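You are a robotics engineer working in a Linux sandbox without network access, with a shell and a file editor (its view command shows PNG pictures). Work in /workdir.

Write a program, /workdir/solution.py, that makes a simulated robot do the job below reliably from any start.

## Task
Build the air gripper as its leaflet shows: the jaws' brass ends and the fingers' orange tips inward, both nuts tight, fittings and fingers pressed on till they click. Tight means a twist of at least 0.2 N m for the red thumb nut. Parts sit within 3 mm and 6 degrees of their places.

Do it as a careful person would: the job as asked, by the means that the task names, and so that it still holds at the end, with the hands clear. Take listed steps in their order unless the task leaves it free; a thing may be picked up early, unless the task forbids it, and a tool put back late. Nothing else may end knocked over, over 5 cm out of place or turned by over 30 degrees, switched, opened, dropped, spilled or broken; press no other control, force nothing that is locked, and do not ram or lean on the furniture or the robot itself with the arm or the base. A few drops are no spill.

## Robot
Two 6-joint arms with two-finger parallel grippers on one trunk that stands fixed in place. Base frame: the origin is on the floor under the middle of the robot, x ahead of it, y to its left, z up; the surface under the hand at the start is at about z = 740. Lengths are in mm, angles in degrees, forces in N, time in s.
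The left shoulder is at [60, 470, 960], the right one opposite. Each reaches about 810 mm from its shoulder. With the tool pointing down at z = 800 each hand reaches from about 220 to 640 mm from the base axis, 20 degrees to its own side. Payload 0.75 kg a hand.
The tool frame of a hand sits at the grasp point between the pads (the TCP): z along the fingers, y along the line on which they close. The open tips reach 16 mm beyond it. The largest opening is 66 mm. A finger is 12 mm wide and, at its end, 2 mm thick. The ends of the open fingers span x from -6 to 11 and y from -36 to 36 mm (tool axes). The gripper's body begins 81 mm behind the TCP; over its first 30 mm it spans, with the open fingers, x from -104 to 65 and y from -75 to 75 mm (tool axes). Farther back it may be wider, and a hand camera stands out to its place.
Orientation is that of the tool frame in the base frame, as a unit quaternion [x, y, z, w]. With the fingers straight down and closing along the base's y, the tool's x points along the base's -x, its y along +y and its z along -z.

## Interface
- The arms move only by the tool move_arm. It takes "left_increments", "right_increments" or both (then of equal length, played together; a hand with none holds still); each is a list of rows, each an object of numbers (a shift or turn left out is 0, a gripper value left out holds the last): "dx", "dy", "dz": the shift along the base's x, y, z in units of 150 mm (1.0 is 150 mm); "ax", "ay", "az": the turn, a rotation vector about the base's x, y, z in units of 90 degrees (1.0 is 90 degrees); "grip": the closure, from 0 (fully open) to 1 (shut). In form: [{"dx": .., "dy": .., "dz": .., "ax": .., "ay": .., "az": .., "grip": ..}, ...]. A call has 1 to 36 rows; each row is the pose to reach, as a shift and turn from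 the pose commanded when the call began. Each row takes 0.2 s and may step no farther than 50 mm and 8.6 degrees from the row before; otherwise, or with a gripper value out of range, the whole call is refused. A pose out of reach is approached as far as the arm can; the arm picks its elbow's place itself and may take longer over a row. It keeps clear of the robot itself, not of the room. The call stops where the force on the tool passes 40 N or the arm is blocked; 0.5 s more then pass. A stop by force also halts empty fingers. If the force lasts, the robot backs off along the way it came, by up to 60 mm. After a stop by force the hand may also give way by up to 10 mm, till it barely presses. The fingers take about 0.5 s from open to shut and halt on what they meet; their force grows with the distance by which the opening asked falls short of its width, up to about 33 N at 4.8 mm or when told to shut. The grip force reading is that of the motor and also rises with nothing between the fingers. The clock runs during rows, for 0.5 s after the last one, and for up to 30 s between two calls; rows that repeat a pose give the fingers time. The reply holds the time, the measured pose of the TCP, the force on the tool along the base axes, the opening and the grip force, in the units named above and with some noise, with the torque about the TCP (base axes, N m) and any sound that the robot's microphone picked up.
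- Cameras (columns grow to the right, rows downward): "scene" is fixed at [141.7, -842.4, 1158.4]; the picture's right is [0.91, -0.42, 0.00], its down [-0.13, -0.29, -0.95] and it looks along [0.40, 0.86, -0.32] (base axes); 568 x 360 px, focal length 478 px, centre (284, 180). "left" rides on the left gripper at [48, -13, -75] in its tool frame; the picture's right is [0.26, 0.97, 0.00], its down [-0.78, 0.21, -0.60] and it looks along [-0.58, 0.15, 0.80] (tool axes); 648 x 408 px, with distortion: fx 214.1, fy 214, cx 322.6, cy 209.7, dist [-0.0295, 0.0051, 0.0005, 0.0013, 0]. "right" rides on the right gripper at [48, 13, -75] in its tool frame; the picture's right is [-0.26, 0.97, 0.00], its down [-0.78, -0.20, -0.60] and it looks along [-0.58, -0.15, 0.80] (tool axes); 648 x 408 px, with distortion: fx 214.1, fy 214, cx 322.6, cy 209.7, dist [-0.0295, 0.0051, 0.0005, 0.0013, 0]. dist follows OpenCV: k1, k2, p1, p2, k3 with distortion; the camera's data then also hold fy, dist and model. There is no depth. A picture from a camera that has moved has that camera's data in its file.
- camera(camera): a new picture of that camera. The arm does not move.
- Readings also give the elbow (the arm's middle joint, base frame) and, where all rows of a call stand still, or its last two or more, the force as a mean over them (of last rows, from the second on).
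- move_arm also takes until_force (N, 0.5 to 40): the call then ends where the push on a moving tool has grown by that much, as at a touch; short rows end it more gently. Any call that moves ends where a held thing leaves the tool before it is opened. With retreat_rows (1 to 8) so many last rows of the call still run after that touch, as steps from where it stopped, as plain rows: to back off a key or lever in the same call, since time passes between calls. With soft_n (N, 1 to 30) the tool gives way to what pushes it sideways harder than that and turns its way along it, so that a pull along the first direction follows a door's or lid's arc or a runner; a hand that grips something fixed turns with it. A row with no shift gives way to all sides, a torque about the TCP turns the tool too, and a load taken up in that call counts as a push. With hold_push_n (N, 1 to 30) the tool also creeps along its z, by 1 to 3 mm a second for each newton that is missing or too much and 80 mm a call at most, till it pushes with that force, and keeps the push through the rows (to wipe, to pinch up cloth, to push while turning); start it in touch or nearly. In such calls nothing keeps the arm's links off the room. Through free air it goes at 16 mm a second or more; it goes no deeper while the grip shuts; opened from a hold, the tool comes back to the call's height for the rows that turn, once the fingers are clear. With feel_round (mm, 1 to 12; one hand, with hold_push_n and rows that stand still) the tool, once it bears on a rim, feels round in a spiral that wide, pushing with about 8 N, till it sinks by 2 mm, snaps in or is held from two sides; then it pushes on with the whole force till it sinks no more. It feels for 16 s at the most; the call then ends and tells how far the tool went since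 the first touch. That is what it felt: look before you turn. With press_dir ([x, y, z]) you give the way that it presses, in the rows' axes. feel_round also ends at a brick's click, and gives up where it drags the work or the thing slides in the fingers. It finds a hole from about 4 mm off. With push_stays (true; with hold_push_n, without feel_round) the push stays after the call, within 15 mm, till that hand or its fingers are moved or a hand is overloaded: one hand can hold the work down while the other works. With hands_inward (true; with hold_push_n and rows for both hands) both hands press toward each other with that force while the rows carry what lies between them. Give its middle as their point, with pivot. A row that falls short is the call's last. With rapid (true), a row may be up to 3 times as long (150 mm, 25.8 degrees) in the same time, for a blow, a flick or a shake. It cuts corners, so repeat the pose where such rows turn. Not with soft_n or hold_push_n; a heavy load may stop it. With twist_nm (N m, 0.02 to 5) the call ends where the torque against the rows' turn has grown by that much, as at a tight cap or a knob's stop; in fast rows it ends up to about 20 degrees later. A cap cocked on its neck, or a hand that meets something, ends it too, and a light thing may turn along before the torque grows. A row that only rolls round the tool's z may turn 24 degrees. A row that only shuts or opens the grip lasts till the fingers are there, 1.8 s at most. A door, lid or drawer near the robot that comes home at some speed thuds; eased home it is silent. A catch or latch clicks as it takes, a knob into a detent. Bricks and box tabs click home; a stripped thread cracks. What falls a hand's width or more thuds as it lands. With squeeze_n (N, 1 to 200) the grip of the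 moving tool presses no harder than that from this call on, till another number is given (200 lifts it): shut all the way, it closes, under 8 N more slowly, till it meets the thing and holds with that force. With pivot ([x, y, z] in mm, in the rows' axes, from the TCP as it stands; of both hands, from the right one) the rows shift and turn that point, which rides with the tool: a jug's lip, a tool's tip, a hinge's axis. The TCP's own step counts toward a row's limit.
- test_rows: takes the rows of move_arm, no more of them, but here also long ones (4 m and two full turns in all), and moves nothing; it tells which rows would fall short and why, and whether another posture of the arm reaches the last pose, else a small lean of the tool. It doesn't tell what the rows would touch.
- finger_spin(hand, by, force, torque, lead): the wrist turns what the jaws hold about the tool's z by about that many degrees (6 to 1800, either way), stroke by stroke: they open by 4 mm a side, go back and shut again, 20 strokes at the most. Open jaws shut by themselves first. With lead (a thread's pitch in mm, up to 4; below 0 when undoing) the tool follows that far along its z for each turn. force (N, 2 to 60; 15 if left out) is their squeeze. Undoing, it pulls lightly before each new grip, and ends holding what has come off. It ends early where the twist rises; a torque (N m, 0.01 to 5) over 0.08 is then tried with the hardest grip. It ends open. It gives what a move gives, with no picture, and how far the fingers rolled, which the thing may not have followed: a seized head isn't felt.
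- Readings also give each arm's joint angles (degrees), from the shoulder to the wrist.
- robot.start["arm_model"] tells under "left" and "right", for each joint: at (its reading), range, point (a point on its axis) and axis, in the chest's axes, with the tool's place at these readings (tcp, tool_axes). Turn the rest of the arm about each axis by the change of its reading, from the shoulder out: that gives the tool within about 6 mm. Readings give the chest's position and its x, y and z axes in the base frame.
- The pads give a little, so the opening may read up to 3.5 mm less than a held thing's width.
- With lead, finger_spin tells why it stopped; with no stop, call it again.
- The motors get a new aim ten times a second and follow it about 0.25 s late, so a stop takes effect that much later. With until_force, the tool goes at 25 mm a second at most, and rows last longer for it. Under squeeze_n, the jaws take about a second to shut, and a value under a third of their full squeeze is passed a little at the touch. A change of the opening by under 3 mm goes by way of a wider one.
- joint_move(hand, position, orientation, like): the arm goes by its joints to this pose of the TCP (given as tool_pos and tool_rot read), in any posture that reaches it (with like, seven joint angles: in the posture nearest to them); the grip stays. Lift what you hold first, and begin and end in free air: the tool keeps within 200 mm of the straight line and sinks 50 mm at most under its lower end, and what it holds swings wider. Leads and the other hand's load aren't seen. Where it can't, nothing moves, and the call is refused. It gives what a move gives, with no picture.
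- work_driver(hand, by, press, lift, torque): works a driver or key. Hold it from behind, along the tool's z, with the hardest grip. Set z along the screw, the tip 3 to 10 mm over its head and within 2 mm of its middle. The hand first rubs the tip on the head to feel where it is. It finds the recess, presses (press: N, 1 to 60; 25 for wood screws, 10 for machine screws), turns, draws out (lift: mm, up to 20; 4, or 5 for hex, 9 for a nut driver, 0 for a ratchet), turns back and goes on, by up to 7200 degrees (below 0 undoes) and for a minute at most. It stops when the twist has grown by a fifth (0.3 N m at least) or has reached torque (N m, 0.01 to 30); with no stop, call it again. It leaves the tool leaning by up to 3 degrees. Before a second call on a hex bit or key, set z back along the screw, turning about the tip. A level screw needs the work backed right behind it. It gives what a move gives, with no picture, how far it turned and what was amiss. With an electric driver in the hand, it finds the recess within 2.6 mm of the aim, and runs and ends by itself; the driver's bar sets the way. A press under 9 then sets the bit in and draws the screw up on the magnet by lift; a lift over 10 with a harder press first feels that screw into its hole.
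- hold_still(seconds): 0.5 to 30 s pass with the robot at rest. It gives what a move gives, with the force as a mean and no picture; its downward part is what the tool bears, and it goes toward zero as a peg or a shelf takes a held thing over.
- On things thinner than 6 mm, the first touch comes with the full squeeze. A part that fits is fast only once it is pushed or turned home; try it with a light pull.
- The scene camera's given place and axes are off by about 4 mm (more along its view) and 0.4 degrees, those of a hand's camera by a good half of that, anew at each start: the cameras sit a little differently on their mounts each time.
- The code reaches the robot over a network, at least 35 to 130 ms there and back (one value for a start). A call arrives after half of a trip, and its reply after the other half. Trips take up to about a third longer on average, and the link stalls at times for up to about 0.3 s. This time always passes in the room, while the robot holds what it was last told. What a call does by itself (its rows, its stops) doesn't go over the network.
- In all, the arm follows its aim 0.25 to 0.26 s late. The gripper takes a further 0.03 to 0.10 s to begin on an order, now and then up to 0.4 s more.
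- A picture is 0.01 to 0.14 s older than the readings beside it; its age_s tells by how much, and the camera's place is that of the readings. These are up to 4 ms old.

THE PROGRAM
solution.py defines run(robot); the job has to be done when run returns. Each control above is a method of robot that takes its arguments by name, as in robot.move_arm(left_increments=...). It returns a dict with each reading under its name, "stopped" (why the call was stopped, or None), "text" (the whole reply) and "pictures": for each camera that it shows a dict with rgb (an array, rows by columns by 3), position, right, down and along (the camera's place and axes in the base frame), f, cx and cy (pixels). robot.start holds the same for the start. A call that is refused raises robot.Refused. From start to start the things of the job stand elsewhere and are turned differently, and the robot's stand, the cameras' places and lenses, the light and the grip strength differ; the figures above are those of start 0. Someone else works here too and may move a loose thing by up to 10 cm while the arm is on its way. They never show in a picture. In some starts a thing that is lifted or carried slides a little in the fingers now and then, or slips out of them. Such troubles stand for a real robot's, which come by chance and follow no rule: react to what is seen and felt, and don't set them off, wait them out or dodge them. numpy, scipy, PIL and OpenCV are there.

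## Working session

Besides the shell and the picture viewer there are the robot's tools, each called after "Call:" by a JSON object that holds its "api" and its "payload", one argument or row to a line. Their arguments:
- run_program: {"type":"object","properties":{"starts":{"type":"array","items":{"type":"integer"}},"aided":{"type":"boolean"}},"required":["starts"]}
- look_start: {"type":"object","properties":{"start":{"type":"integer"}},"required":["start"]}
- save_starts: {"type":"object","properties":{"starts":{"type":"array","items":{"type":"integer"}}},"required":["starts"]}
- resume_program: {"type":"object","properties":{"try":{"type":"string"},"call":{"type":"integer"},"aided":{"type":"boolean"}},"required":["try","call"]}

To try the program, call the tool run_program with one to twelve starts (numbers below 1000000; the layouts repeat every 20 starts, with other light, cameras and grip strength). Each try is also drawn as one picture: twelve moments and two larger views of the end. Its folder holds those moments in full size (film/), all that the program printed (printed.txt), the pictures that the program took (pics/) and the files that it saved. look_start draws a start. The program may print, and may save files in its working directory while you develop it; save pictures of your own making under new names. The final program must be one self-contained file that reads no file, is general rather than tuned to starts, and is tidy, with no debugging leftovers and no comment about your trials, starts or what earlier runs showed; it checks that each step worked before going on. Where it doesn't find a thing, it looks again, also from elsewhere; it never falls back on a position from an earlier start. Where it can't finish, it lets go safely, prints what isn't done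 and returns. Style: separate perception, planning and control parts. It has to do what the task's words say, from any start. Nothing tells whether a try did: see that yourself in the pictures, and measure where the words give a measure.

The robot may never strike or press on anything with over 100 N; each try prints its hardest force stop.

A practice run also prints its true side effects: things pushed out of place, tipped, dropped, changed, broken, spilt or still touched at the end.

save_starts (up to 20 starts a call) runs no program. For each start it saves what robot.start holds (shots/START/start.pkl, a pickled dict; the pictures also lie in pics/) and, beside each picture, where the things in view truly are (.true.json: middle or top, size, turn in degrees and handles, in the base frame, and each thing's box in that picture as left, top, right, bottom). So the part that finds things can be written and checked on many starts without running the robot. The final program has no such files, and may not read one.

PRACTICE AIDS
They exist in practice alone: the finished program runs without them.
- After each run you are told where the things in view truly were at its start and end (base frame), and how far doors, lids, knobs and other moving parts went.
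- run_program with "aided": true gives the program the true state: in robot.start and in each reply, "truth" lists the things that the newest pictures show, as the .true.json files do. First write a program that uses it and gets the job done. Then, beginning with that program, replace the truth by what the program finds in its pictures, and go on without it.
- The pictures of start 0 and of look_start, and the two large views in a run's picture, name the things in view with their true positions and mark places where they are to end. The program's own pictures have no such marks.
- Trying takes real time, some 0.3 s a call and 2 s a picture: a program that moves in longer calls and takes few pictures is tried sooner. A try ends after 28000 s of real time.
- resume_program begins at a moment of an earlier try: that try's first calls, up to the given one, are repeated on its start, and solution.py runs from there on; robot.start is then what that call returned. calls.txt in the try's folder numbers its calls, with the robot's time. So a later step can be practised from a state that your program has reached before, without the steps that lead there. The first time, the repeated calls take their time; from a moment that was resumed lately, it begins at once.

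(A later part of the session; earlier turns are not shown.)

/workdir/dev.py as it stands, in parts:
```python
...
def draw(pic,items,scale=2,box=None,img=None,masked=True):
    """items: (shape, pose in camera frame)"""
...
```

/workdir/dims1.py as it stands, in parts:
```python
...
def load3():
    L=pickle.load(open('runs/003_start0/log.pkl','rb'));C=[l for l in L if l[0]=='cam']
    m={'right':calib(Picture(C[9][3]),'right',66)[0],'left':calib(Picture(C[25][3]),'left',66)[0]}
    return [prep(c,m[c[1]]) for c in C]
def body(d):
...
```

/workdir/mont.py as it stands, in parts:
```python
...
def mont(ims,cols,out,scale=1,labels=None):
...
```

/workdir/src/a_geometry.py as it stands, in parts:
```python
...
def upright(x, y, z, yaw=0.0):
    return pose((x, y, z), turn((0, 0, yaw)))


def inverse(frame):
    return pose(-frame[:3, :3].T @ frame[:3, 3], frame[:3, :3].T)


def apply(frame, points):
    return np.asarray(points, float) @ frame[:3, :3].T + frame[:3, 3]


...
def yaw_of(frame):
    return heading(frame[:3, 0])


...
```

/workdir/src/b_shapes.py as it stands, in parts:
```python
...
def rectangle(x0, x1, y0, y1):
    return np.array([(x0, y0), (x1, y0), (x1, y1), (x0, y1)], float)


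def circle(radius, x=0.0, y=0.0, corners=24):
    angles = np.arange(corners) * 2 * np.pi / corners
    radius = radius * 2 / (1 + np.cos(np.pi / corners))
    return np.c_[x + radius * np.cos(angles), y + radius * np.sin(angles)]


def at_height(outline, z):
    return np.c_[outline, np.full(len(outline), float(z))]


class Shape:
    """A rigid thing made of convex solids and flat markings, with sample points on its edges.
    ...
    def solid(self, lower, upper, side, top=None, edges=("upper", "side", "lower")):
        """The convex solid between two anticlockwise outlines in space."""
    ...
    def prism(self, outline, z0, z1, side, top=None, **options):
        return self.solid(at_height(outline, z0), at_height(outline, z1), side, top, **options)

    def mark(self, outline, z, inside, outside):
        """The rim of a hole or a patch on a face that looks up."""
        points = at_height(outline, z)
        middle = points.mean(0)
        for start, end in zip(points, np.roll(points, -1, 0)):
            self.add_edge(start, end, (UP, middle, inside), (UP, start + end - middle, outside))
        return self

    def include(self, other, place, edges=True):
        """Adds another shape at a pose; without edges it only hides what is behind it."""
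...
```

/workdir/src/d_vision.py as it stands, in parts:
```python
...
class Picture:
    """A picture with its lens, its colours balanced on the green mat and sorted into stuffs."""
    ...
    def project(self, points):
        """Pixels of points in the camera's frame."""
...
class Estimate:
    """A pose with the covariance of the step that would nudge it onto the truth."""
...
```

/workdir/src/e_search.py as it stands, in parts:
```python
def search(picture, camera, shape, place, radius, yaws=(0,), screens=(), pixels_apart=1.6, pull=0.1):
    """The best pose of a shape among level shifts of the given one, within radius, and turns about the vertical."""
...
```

```bash
cd /workdir; cat >> src/c_models.py <<'EOF'


def turned_piece(shape, radius, z0, z1, side, top=None, top_radius=None, at=(0, 0), **options):
    """Adds a round solid, conical if it has another radius at its top."""
    lower, upper = circle(radius, *at), circle(top_radius or radius, *at)
    return shape.solid(at_height(lower, z0), at_height(upper, z1), side, top, **options)


# Places on the body. Its frame lies on the table under the bore, with y along the row of studs.
PORTS = [(-43.0, side * 25.0, 40.0) for side in (-1, 1)]
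SENSOR_HOLES = [(0.0, side * 82.0, 44.0) for side in (-1, 1)]
STUD_Y, STUD_TOP = 54.0, 86.0
BLOCK_TOP = 56.0
GUIDE_HEIGHT, COVER_HEIGHT = 16.0, 5.0
BOARD_TOP, REST_TOP = 16.0, 12.0


def body_shape():
    shape = Shape().prism(rectangle(-59.7, 59.7, -84.7, 84.7), 0, 8, "steel", "bright", edges=("upper",))
    shape.prism(rectangle(-23.85, 23.85, -65.85, 65.85), 20, BLOCK_TOP, "black", "dim")
    shape.prism(rectangle(-55.7, -23.85, -43.85, 43.85), 20, 40, "black", "dim")
    shape.mark(circle(14.9), BLOCK_TOP, "bright", "dim")
    for side, port, hole in zip((-1, 1), PORTS, SENSOR_HOLES):
        shape.prism(rectangle(-10.85, 10.85, *sorted((side * 65.85, side * 91.8))), 20, 44, "black", "dim")
        for x, y, z in (port, hole):
            shape.mark(circle(5.85, x, y), z, "bright", "dim")
        stud = (0, side * STUD_Y)
        turned_piece(shape, 3.9, BLOCK_TOP, STUD_TOP - 2, "steel", at=stud, edges=("side",))
        turned_piece(shape, 3.9, STUD_TOP - 2, STUD_TOP, "steel", "bright", 3.0, at=stud, edges=("upper",))
    return shape


def slotted_plate(height, slot, side, top, slot_inside):
    """The guide or the cover: the frame around the slot hides things, the slot doesn't."""
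    shape = Shape().prism(rectangle(-23.9, 23.9, -65.9, 65.9), 0, height, side, top)
    shape.solids.clear()
    (x, y), far = slot, 65.9
    for bar in ((-23.9, -x, -far, far), (x, 23.9, -far, far), (-x, x, y, far), (-x, x, -far, -y)):
        shape.prism(rectangle(*bar), 0, height, side, edges=())
    shape.mark(rectangle(-x, x, -y, y), height, slot_inside, top)
    for end in (-1, 1):
        shape.mark(circle(4.8, 0, end * STUD_Y), height, "any", top)
    return shape


def jaw_shape():
    """Its frame lies under the post, with y toward the brass end."""
    shape = Shape().prism(rectangle(-7.95, 7.95, -10, 10), 0, 10.9, "steel", "bright")
    shape.prism(rectangle(-7.9, 7.9, 10, 16), 0, 10.9, "gold")
    return shape.prism(rectangle(-5.85, 5.85, -5.85, 5.85), 10.9, 30.8, "steel", "bright", edges=("side", "upper"))


def finger_shape():
    """Its frame lies under the socket, with y toward the orange tip."""
    shape = Shape().prism(rectangle(-9.15, 9.15, -9.25, 9.25), 0, 51.7, "black")
    shape.prism(rectangle(-9.2, 9.2, 9.25, 15.5), 36.3, 51.8, "orange", edges=())
    outline = rectangle(-9.2, 9.2, 9.25, 20.5)
    tip = Shape().prism(outline, 36.3, 51.8, "orange")
    tip.rows = [row for row in tip.rows if row[1] < 20.4 or abs(row[0]) > 5]
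    return shape.include(tip, np.eye(4))


def nut_shape():
    shape = turned_piece(Shape(), 7.1, 0, 16.5, "red")
    return turned_piece(shape, 12.6, 16.5, 26.8, "red").mark(circle(4.3), 26.8, "any", "red")


def piston_shape():
    shape = turned_piece(Shape(), 12.9, 0, 2.5, "steel", edges=())
    turned_piece(shape, 13.0, 2.5, 6.5, "black", edges=("side", "lower"))
    turned_piece(shape, 12.8, 6.5, 9.0, "bright")
    turned_piece(shape, 5.9, 9.0, 29.5, "gold", edges=("side", "lower"))
    return turned_piece(shape, 5.9, 29.5, 35, "gold", top_radius=3.3, edges=("side", "upper"))


def sensor_shape():
    shape = turned_piece(Shape(), 4.45, 0, 24.5, "steel", edges=("side", "lower"))
    return turned_piece(shape, 6.45, 24.5, 43.7, "gold")


def fitting_shape():
    shape = turned_piece(Shape(), 4.45, 0, 11, "steel", edges=("side", "lower"))
    turned_piece(shape, 7.0, 11, 28.8, "steel", edges=("side",))
    return turned_piece(shape, 6.95, 28.8, 31.9, "blue").mark(circle(2.9), 31.9, "any", "blue")


BODY = body_shape()
BOARD = Shape().prism(rectangle(-89.9, 89.9, -79.9, 79.9), 0, BOARD_TOP, "steel", "grey", edges=("upper",))
SHAPES = {
    "fitting": fitting_shape(),
    "sensor": sensor_shape(),
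    "piston": piston_shape(),
    "guide": slotted_plate(GUIDE_HEIGHT, (8.66, 34.6), "steel", "grey", "steel"),
    "jaw": jaw_shape(),
    "cover": slotted_plate(COVER_HEIGHT, (7.7, 32.1), "blue", "blue", "any"),
    "nut": nut_shape(),
    "finger": finger_shape(),
}
EOF
cat > bodies.py <<'EOF'
from dims1 import *
out=[];res={}
for s in range(20):
    d=pickle.load(open(f'shots/{s}/start.pkl','rb'));pic=Picture(d['pictures']['scene']);t=time.time()
    sc,W=search(pic,pic.told_pose,BODY,upright(520,-110,740),90,yaws=range(-24,25,6),pixels_apart=2)
    r=fit(pic,Estimate(pic.told_pose,[.01]*6),[Estimate(W,[10,10,5,.01,.01,5],BODY)])[1];W=r.pose;res[s]=W
    f=lambda p,y:np.hypot(*(apply(W,p)[:2]-[60,y])).round()
    print(s,W[:3,3].round(),round(yaw_of(W),1),round(sc,2),round(r.support,2),'R:',[int(f(p,-470)) for p in [*PORTS,*SENSOR_HOLES,(0,0,0),(0,-54,0),(0,54,0)]],'L:',[int(f(p,470)) for p in [*PORTS,*SENSOR_HOLES,(0,0,0),(0,54,0)]],round(time.time()-t,1))
    out.append(draw(pic,[(BODY,inverse(pic.told_pose)@W)],1.6,60))
mont(out,10,'v/a.png');pickle.dump(res,open('bodies.pkl','wb'))
EOF
python3 bodies.py
```

```text
0 [ 527. -120.  737.] 0.2 0.45 0.54 R: [534, 566, 539, 636, 584, 553, 617] L: [747, 706, 818, 689, 752, 710] 2.2
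1 [ 520. -119.  740.] 0.6 0.45 0.57 R: [529, 560, 533, 631, 578, 548, 612] L: [743, 702, 814, 684, 747, 705] 1.7
2 [ 516. -118.  741.] 0.2 0.4 0.51 R: [527, 559, 530, 630, 576, 545, 611] L: [739, 698, 810, 681, 744, 702] 1.1
3 [ 518. -121.  743.] -0.0 0.46 0.56 R: [526, 558, 530, 629, 575, 544, 610] L: [743, 702, 814, 685, 748, 706] 1.6
4 [ 518. -116.  743.] 0.4 0.41 0.43 R: [529, 561, 533, 632, 579, 547, 613] L: [739, 698, 810, 680, 743, 701] 1.8
5 [ 531. -125.  744.] -0.0 0.4 0.43 R: [535, 566, 540, 636, 584, 554, 617] L: [754, 713, 825, 697, 759, 718] 1.4
6 [ 521. -123.  744.] -0.3 0.44 0.54 R: [528, 560, 532, 630, 577, 546, 611] L: [746, 705, 817, 688, 751, 709] 1.0
7 [ 519. -118.  739.] -0.4 0.41 0.52 R: [529, 561, 531, 631, 578, 546, 612] L: [741, 700, 812, 684, 746, 705] 1.7
8 [ 516. -114.  736.] 0.1 0.42 0.42 R: [529, 562, 532, 632, 579, 547, 613] L: [736, 695, 807, 678, 741, 699] 1.5
9 [ 518. -123.  743.] -0.8 0.43 0.52 R: [525, 558, 528, 628, 575, 543, 609] L: [744, 703, 815, 687, 749, 708] 1.0
10 [ 521. -110.  740.] 0.1 0.4 0.47 R: [536, 568, 539, 639, 585, 553, 620] L: [735, 695, 807, 678, 741, 699] 2.0
11 [ 516. -106.  739.] -0.1 0.4 0.48 R: [534, 567, 536, 638, 583, 551, 618] L: [729, 688, 800, 672, 734, 693] 1.0
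12 [ 524. -121.  748.] 0.3 0.45 0.55 R: [531, 563, 536, 633, 581, 550, 615] L: [746, 705, 817, 688, 751, 709] 1.4
13 [ 527. -115.  739.] -0.3 0.41 0.46 R: [538, 570, 541, 640, 587, 556, 621] L: [743, 702, 814, 687, 749, 708] 1.9
14 [ 522. -105.  734.] -0.1 0.38 0.44 R: [539, 572, 541, 642, 588, 556, 623] L: [732, 692, 803, 676, 738, 696] 1.6
15 [ 521. -140.  740.] -0.2 0.4 0.49 R: [518, 549, 524, 619, 567, 537, 600] L: [760, 719, 832, 702, 765, 723] 1.0
16 [ 519. -119.  737.] -0.0 0.43 0.46 R: [528, 560, 532, 631, 578, 546, 612] L: [742, 701, 813, 684, 747, 705] 1.6
17 [ 519. -115.  746.] 0.1 0.42 0.51 R: [531, 563, 534, 634, 580, 549, 615] L: [739, 698, 810, 681, 744, 702] 1.7
18 [ 528. -126.  741.] 0.1 0.38 0.42 R: [531, 562, 536, 632, 580, 550, 614] L: [753, 712, 824, 695, 758, 716] 1.0
19 [ 521. -123.  739.] -0.4 0.41 0.44 R: [528, 560, 531, 630, 577, 546, 611] L: [745, 705, 817, 688, 751, 709] 1.5
```

View /workdir/v/a.png

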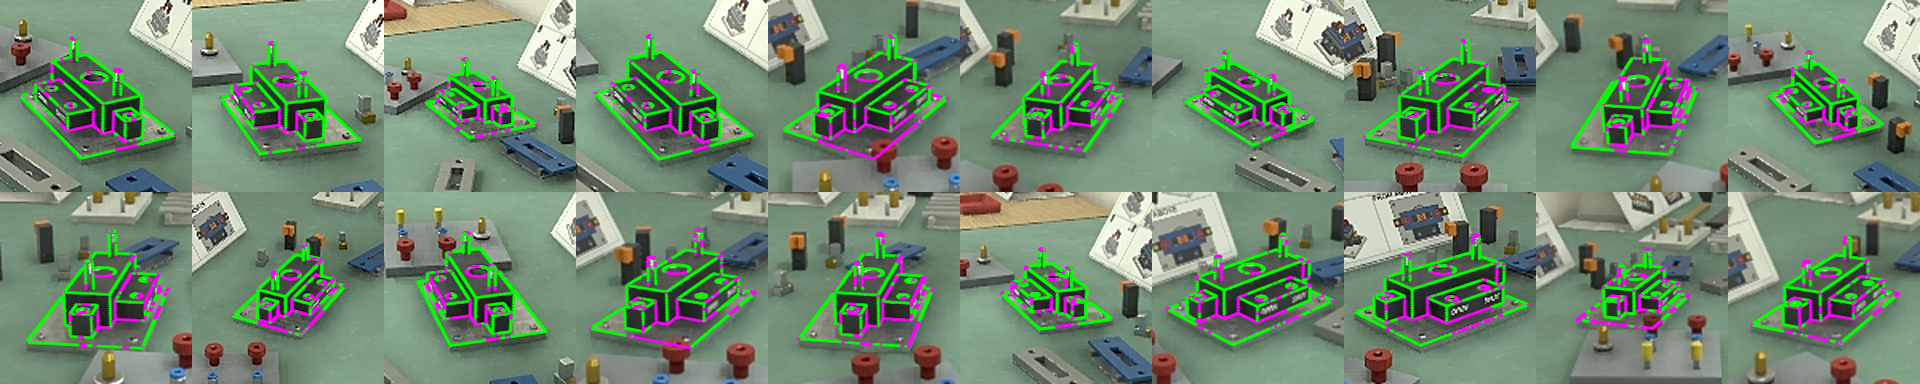

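```bash
cd /workdir
python3 - <<'EOF'
from dims1 import *
out=[]
for s in (1,4,9):
    C=[c for c in pickle.load(open(f'runs/004_start{s}/log.pkl','rb')) if c[0]=='cam' and c[2]!='fing']
    out+= [c[3]['rgb'][:,:,::-1] for c in (C[0],C[2],C[4],C[5])]
mont(out,4,'v/a.png',0.75)
P=load3();cams=pickle.load(open('cams3.pkl','rb'))
W=upright(526.5,-119.8,740,-.2)
def bore(d):
    S=Shape().mark(circle(d['r']),d['z'],'any','any');return S
for z in (36,38,40,42,44):
    T=inverse(cams[2])@W
    px=P[2].project(apply(T,[(13.5,0,z)]));print(z,px)
print(P[2].rgb[145:165,316].mean(1).round())
EOF
```

```text
36 [[319.92 155.95]]
38 [[320.12 157.82]]
40 [[320.32 159.73]]
42 [[320.52 161.67]]
44 [[320.73 163.64]]
[15. 14. 12. 14. 11. 12. 11. 12. 12.  9.  9. 15. 25. 27. 32. 32. 33. 36. 39. 41.]
```

View /workdir/v/a.png

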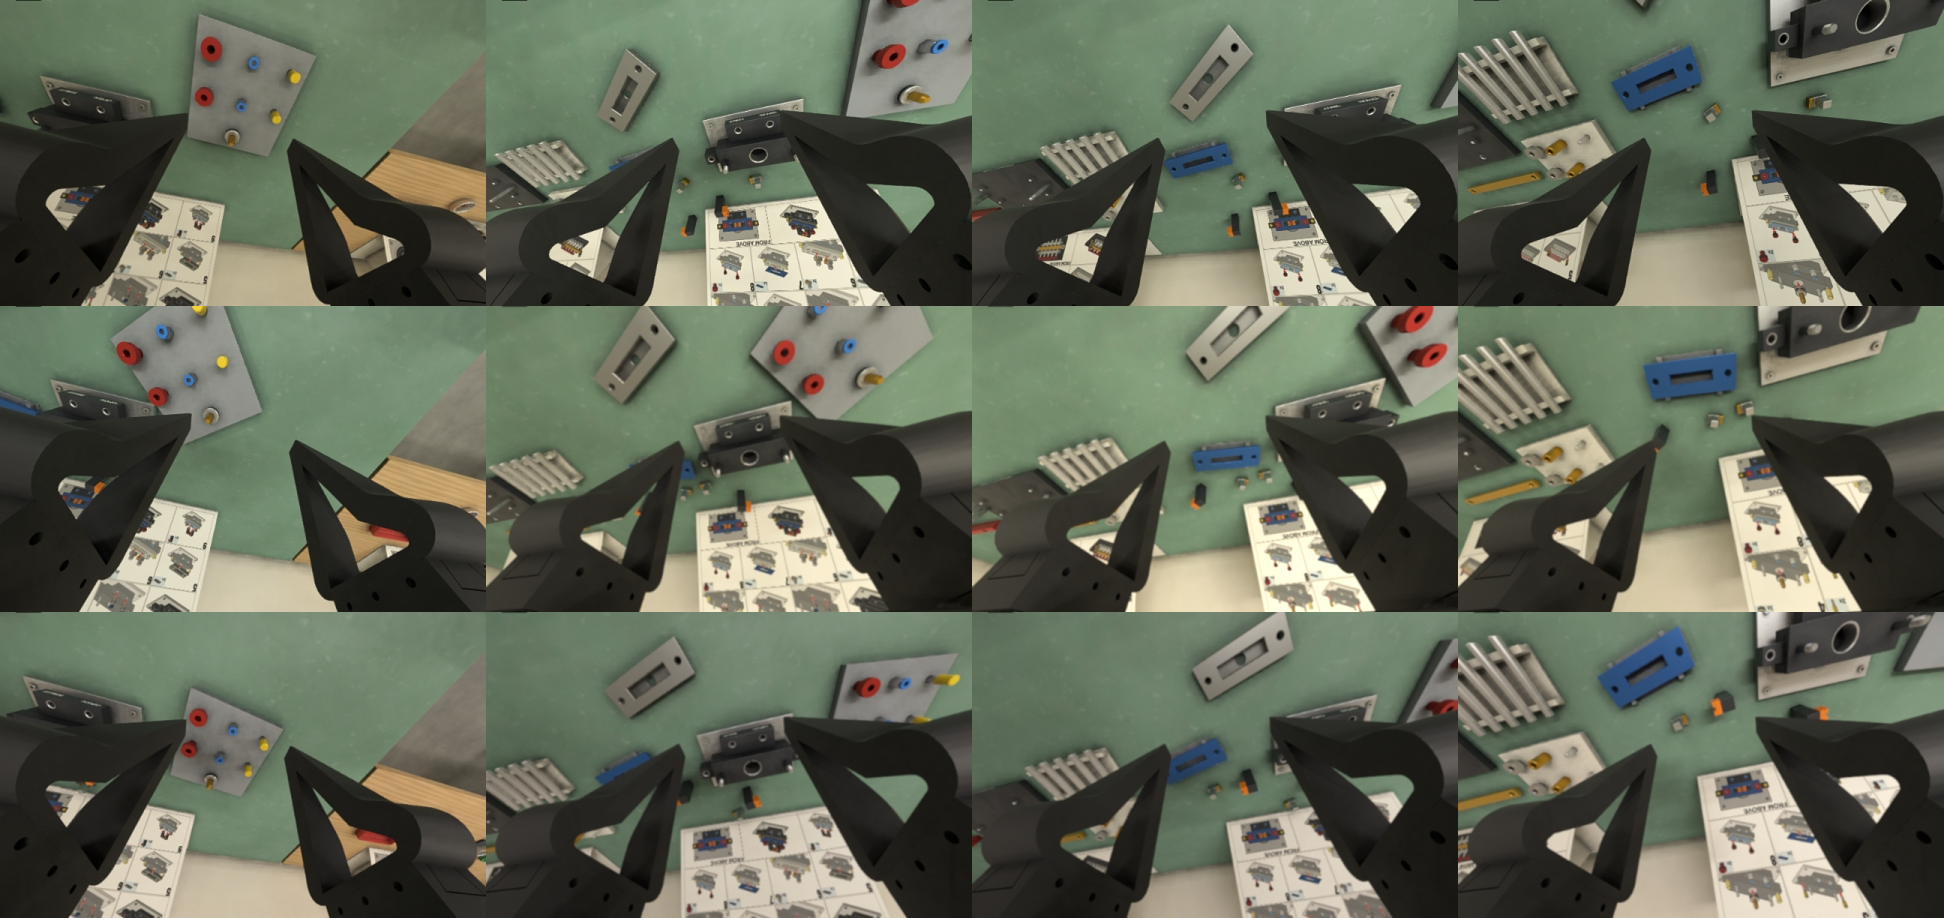

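```bash
cd /workdir && ls -la && wc -l src/*.py && ls runs v | head -100
```

```text
total 112
drwxr-xr-x  8 agent agent 4096 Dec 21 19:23 .
drwxr-xr-x 22 root  root  4096 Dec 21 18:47 ..
-rw-r--r--  1 agent agent  559 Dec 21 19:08 ba0.pkl
-rw-r--r--  1 agent agent 3556 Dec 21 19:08 ba0.py
-rw-r--r--  1 agent agent 3362 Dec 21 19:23 bodies.pkl
-rw-r--r--  1 agent agent  809 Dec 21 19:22 bodies.py
-rw-r--r--  1 agent agent 5144 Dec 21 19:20 cams3.pkl
-rw-r--r--  1 agent agent 1682 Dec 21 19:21 chk1.py
-rw-r--r--  1 agent agent 3437 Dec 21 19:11 dev.py
-rw-r--r--  1 agent agent 2739 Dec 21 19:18 dims1.py
-rw-r--r--  1 agent agent 2381 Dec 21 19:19 dims2.py
-rw-r--r--  1 agent agent 3599 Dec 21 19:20 dims3.py
-rw-r--r--  1 agent agent 2010 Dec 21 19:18 dims_body.pkl
-rw-r--r--  1 agent agent 1638 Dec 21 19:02 ex_base.py
-rw-r--r--  1 agent agent 2262 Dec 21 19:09 fing0.py
-rw-r--r--  1 agent agent 3511 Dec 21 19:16 fing1.py
-rw-r--r--  1 agent agent 1352 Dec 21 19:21 kin1.py
-rw-r--r--  1 agent agent  965 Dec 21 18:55 mont.py
-rw-r--r--  1 agent agent 1912 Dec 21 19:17 offs.pkl
drwxr-xr-x  2 agent agent 4096 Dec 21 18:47 pics
drwxr-xr-x 14 agent agent 4096 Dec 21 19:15 runs
drwxr-xr-x 22 agent agent 4096 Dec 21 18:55 shots
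-rw-r--r--  1 agent agent 2629 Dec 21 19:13 solution.py
drwxr-xr-x  2 agent agent 4096 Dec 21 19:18 src
drwxr-xr-x  3 agent agent 4096 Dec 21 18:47 start0
drwxr-xr-x  2 agent agent 4096 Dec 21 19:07 v
   89 src/a_geometry.py
  130 src/b_shapes.py
  129 src/c_models.py
  250 src/d_vision.py
   19 src/e_search.py
  617 total
runs:
002_start0
003_start0
004_start1
004_start10
004_start2
004_start3
004_start4
004_start5
004_start6
004_start7
004_start8
004_start9

v:
a.png
b.png
c.png
```

```bash
cd /workdir && cat src/a_geometry.py src/b_shapes.py src/c_models.py
```

```text
"""Builds the air gripper of the leaflet with two arms, guided by the hand cameras.

The file has four parts: geometry, perception, planning and control.
Lengths are in mm, angles in degrees unless they are called radians, poses are 4 x 4 matrices.
"""
import itertools

import cv2
import numpy as np
from scipy import ndimage
from scipy.spatial.transform import Rotation

# ======================================================================================
# Geometry
# ======================================================================================

UP = np.array([0.0, 0.0, 1.0])
TABLE_Z = 740.0


def unit(v):
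    v = np.asarray(v, float)
    return v / np.maximum(np.linalg.norm(v, axis=-1, keepdims=True), 1e-12)


def turn(vector):
    """Rotation matrix of a rotation vector in degrees."""
    return cv2.Rodrigues(np.radians(np.asarray(vector, float)))[0]


def turn_vector(matrix):
    return Rotation.from_matrix(matrix[:3, :3]).as_rotvec(degrees=True)


def pose(position=(0, 0, 0), rotation=None):
    result = np.eye(4)
    result[:3, 3] = position
    if rotation is not None:
        result[:3, :3] = rotation
    return result


def upright(x, y, z, yaw=0.0):
    return pose((x, y, z), turn((0, 0, yaw)))


def inverse(frame):
    return pose(-frame[:3, :3].T @ frame[:3, 3], frame[:3, :3].T)


def apply(frame, points):
    return np.asarray(points, float) @ frame[:3, :3].T + frame[:3, 3]


def nudged(frame, step):
    """The pose shifted by step[:3] and turned about its own origin by step[3:], in outer axes."""
    return pose(frame[:3, 3] + step[:3], turn(step[3:]) @ frame[:3, :3])


def gap(goal, frame):
    """The step that nudges frame onto goal."""
    return np.r_[goal[:3, 3] - frame[:3, 3], turn_vector(goal[:3, :3] @ frame[:3, :3].T)]


def raised(frame, height):
    return pose(frame[:3, 3] + height * UP, frame[:3, :3])


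def heading(vector):
    return float(np.degrees(np.arctan2(vector[1], vector[0])))


def yaw_of(frame):
    return heading(frame[:3, 0])


def tilt_of(frame):
    return float(np.degrees(np.arccos(np.clip(frame[2, 2], -1, 1))))


def wrap(angle, period=360.0):
    return (angle + period / 2) % period - period / 2


def cross_matrix(v):
    """Matrices that form the cross product with each of the vectors."""
    x, y, z = np.moveaxis(np.asarray(v, float), -1, 0)
    o = np.zeros_like(x)
    return np.stack([np.stack(row, -1) for row in ((o, -z, y), (z, o, -x), (-y, x, o))], -2)


# ======================================================================================
# Perception: shapes
# ======================================================================================

STUFFS = ("any", "mat", "grey", "black", "steel", "bright", "blue", "red", "orange", "gold", "dim")
EDGE_SPACING = 2.0


def rectangle(x0, x1, y0, y1):
    return np.array([(x0, y0), (x1, y0), (x1, y1), (x0, y1)], float)


def circle(radius, x=0.0, y=0.0, corners=24):
    angles = np.arange(corners) * 2 * np.pi / corners
    radius = radius * 2 / (1 + np.cos(np.pi / corners))
    return np.c_[x + radius * np.cos(angles), y + radius * np.sin(angles)]


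def at_height(outline, z):
    return np.c_[outline, np.full(len(outline), float(z))]


class Shape:
    """A rigid thing made of convex solids and flat markings, with sample points on its edges.

    An edge sample has two faces, each with a normal, a direction into the face and a stuff.
    """

    def __init__(self):
        self.solids = []
        self.rows = []
        self.table = None

    def add_edge(self, start, end, first, second, smooth=False):
        """first and second are (normal, a point inside the face, stuff)."""
        length = np.linalg.norm(end - start)
        count = max(1, int(round(length / EDGE_SPACING)))
        tangent = (end - start) / length
        faces = []
        for normal, inside, stuff in (first, second):
            inward = inside - start
            faces += [*normal, *unit(inward - (inward @ tangent) * tangent), STUFFS.index(stuff)]
        for k in range(count):
            point = start + (k + 0.5) / count * (end - start)
            self.rows.append([*point, *tangent, length / count, smooth, *faces])
        self.table = None

    def solid(self, lower, upper, side, top=None, edges=("upper", "side", "lower")):
        """The convex solid between two anticlockwise outlines in space."""
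        count = len(lower)
        caps = {"lower": (-UP, lower.mean(0), side), "upper": (UP, upper.mean(0), top or side)}
        walls = []
        for k in range(count):
            quad = np.array([lower[k], lower[(k + 1) % count], upper[(k + 1) % count], upper[k]])
            walls.append((unit(np.cross(quad[2] - quad[0], quad[3] - quad[1])), quad.mean(0), side))
        for k in range(count):
            for name, outline in (("lower", lower), ("upper", upper)):
                if name in edges:
                    self.add_edge(outline[k], outline[(k + 1) % count], caps[name], walls[k])
            if "side" in edges:
                self.add_edge(lower[k], upper[k], walls[k - 1], walls[k], smooth=count > 8)
        planes = np.array([[*normal, normal @ point] for normal, point, _ in [*walls, *caps.values()]])
        self.solids.append((planes, np.r_[lower, upper]))
        return self

    def prism(self, outline, z0, z1, side, top=None, **options):
        return self.solid(at_height(outline, z0), at_height(outline, z1), side, top, **options)

    def mark(self, outline, z, inside, outside):
        """The rim of a hole or a patch on a face that looks up."""
        points = at_height(outline, z)
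        middle = points.mean(0)
        for start, end in zip(points, np.roll(points, -1, 0)):
            self.add_edge(start, end, (UP, middle, inside), (UP, start + end - middle, outside))
        return self

    def include(self, other, place, edges=True):
        """Adds another shape at a pose; without edges it only hides what is behind it."""
        rotation = place[:3, :3]
        for planes, corners in other.solids:
            normals = planes[:, :3] @ rotation.T
            self.solids.append((np.c_[normals, planes[:, 3] + normals @ place[:3, 3]], apply(place, corners)))
        if edges:
            rows = np.array(other.rows)
            for first in (0, 3, 8, 11, 15, 18):
                rows[:, first:first + 3] = rows[:, first:first + 3] @ rotation.T
            rows[:, :3] += place[:3, 3]
            self.rows += rows.tolist()
            self.table = None
        return self

    def hides(self, points, eye):
        """Which of the points lie behind a solid when seen from the eye."""
        rays = eye - points
        starts = points + 0.25 * unit(rays)
        hidden = np.zeros(len(points), bool)
        for planes, _ in self.solids:
            outside = starts @ planes[:, :3].T - planes[:, 3] + 0.03
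            slope = rays @ planes[:, :3].T
            with np.errstate(divide="ignore", invalid="ignore"):
                crossing = -outside / slope
            enter = np.where(slope < 0, crossing, 0).max(1).clip(0)
            leave = np.where(slope >= 0, crossing, 1).min(1)
            hidden |= enter < leave
        return hidden

    def facing(self, eye):
        """Edge samples that show from the eye: index, direction into the near face and the two stuffs.

        The second stuff is negative where it is the background, which should differ from the first.
        """
        if self.table is None:
            self.table = np.array(self.rows)
        table = self.table
        rays = unit(eye - table[:, :3])
        first, second = (rays * table[:, 8:11]).sum(1), (rays * table[:, 15:18]).sum(1)
        smooth = table[:, 7] > 0
        shown = np.where(smooth, first * second < 0, np.maximum(first, second) > 0.08)
        index = np.flatnonzero(shown)
        index = index[~self.hides(table[index, :3], eye)]
        swap = (second > first)[index]
        near = np.where(swap[:, None], table[index, 15:22], table[index, 8:15])
        far = np.where(swap, table[index, 14], table[index, 21])
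        outline = np.minimum(first, second)[index] < 0.08
        across = unit(np.cross(table[index, 3:6], rays[index]))
        sign = np.where(smooth[index], -(across * near[:, :3]).sum(1), (across * near[:, 3:6]).sum(1))
        stuff = near[:, 6].astype(int)
        return index, across * np.sign(sign)[:, None], stuff, np.where(outline, -stuff, far).astype(int)


# ======================================================================================
# Perception: the robot's fingers and the things of the job
# ======================================================================================

OPEN_WIDTH = 66.0
TIP_Z = 16.0
PAD_X = 2.7
FINGER_BLADE = np.array([(7.9, 0, 16), (-1.8, 0, 16), (7.9, 2, 16), (-1.8, 2, 16), (-20.6, 5.2, -35.8),
                         (-20.6, 25, -35.8), (19.4, 27, -40.8), (20.5, 5, -43.5), (-20, 6, -64)])
FINGER_KNUCKLE = np.array([(x, y, z) for x, z in ((20, -41), (26, -46), (28.5, -53), (29, -67), (-20, -64))
                           for y in (5, 29)])


def both_fingers(points, width):
    """Points of one finger, given from its pad outward, on both fingers in the tool's frame."""
    return [(np.asarray(points, float) + (0, width / 2, 0)) * (1, side, 1) for side in (1, -1)]


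def finger_outline(width):
    """The edges of the fingertips that stand out against the table."""
    shape = Shape()
    corners = [(7.2, 0, 16), (-1.8, 0, 16), (-20.6, 5.2, -35.8), (7.9, 2, 16), (19.4, 27, -40.8), (5, 6, -15)]
    for side, (front, back, heel, crest, knee, inside) in zip((1, -1), both_fingers(corners, width)):
        inward = np.array([0.0, -side, 0.0])
        for start, end, first, last, normal in ((front, back, 0.1, 0.9, inward), (back, heel, 0.04, 1.0, inward),
                                                (crest, knee, 0.03, 0.6, unit((1, 0, 0.2)))):
            shape.add_edge(start + first * (end - start), start + last * (end - start),
                           (normal, inside, "black"), (-normal, inside, "black"))
    return shape


def turned_piece(shape, radius, z0, z1, side, top=None, top_radius=None, at=(0, 0), **options):
    """Adds a round solid, conical if it has another radius at its top."""
    lower, upper = circle(radius, *at), circle(top_radius or radius, *at)
    return shape.solid(at_height(lower, z0), at_height(upper, z1), side, top, **options)


# Places on the body. Its frame lies on the table under the bore, with y along the row of studs.
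PORTS = [(-43.0, side * 25.0, 40.0) for side in (-1, 1)]
SENSOR_HOLES = [(0.0, side * 82.0, 44.0) for side in (-1, 1)]
STUD_Y, STUD_TOP = 54.0, 86.0
BLOCK_TOP = 56.0
GUIDE_HEIGHT, COVER_HEIGHT = 16.0, 5.0
BOARD_TOP, REST_TOP = 16.0, 12.0


def body_shape():
    shape = Shape().prism(rectangle(-59.7, 59.7, -84.7, 84.7), 0, 8, "steel", "bright", edges=("upper",))
    shape.prism(rectangle(-23.85, 23.85, -65.85, 65.85), 20, BLOCK_TOP, "black", "dim")
    shape.prism(rectangle(-55.7, -23.85, -43.85, 43.85), 20, 40, "black", "dim")
    shape.mark(circle(14.9), BLOCK_TOP, "bright", "dim")
    for side, port, hole in zip((-1, 1), PORTS, SENSOR_HOLES):
        shape.prism(rectangle(-10.85, 10.85, *sorted((side * 65.85, side * 91.8))), 20, 44, "black", "dim")
        for x, y, z in (port, hole):
            shape.mark(circle(5.85, x, y), z, "bright", "dim")
        stud = (0, side * STUD_Y)
        turned_piece(shape, 3.9, BLOCK_TOP, STUD_TOP - 2, "steel", at=stud, edges=("side",))
        turned_piece(shape, 3.9, STUD_TOP - 2, STUD_TOP, "steel", "bright", 3.0, at=stud, edges=("upper",))
    return shape


def slotted_plate(height, slot, side, top, slot_inside):
    """The guide or the cover: the frame around the slot hides things, the slot doesn't."""
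    shape = Shape().prism(rectangle(-23.9, 23.9, -65.9, 65.9), 0, height, side, top)
    shape.solids.clear()
    (x, y), far = slot, 65.9
    for bar in ((-23.9, -x, -far, far), (x, 23.9, -far, far), (-x, x, y, far), (-x, x, -far, -y)):
        shape.prism(rectangle(*bar), 0, height, side, edges=())
    shape.mark(rectangle(-x, x, -y, y), height, slot_inside, top)
    for end in (-1, 1):
        shape.mark(circle(4.8, 0, end * STUD_Y), height, "any", top)
    return shape


def jaw_shape():
    """Its frame lies under the post, with y toward the brass end."""
    shape = Shape().prism(rectangle(-7.95, 7.95, -10, 10), 0, 10.9, "steel", "bright")
    shape.prism(rectangle(-7.9, 7.9, 10, 16), 0, 10.9, "gold")
    return shape.prism(rectangle(-5.85, 5.85, -5.85, 5.85), 10.9, 30.8, "steel", "bright", edges=("side", "upper"))


def finger_shape():
    """Its frame lies under the socket, with y toward the orange tip."""
    shape = Shape().prism(rectangle(-9.15, 9.15, -9.25, 9.25), 0, 51.7, "black")
    shape.prism(rectangle(-9.2, 9.2, 9.25, 15.5), 36.3, 51.8, "orange", edges=())
    outline = rectangle(-9.2, 9.2, 9.25, 20.5)
    tip = Shape().prism(outline, 36.3, 51.8, "orange")
    tip.rows = [row for row in tip.rows if row[1] < 20.4 or abs(row[0]) > 5]
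    return shape.include(tip, np.eye(4))


def nut_shape():
    shape = turned_piece(Shape(), 7.1, 0, 16.5, "red")
    return turned_piece(shape, 12.6, 16.5, 26.8, "red").mark(circle(4.3), 26.8, "any", "red")


def piston_shape():
    shape = turned_piece(Shape(), 12.9, 0, 2.5, "steel", edges=())
    turned_piece(shape, 13.0, 2.5, 6.5, "black", edges=("side", "lower"))
    turned_piece(shape, 12.8, 6.5, 9.0, "bright")
    turned_piece(shape, 5.9, 9.0, 29.5, "gold", edges=("side", "lower"))
    return turned_piece(shape, 5.9, 29.5, 35, "gold", top_radius=3.3, edges=("side", "upper"))


def sensor_shape():
    shape = turned_piece(Shape(), 4.45, 0, 24.5, "steel", edges=("side", "lower"))
    return turned_piece(shape, 6.45, 24.5, 43.7, "gold")


def fitting_shape():
    shape = turned_piece(Shape(), 4.45, 0, 11, "steel", edges=("side", "lower"))
    turned_piece(shape, 7.0, 11, 28.8, "steel", edges=("side",))
    return turned_piece(shape, 6.95, 28.8, 31.9, "blue").mark(circle(2.9), 31.9, "any", "blue")


BODY = body_shape()
BOARD = Shape().prism(rectangle(-89.9, 89.9, -79.9, 79.9), 0, BOARD_TOP, "steel", "grey", edges=("upper",))
SHAPES = {
    "fitting": fitting_shape(),
    "sensor": sensor_shape(),
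    "piston": piston_shape(),
    "guide": slotted_plate(GUIDE_HEIGHT, (8.66, 34.6), "steel", "grey", "steel"),
    "jaw": jaw_shape(),
    "cover": slotted_plate(COVER_HEIGHT, (7.7, 32.1), "blue", "blue", "any"),
    "nut": nut_shape(),
    "finger": finger_shape(),
}
```

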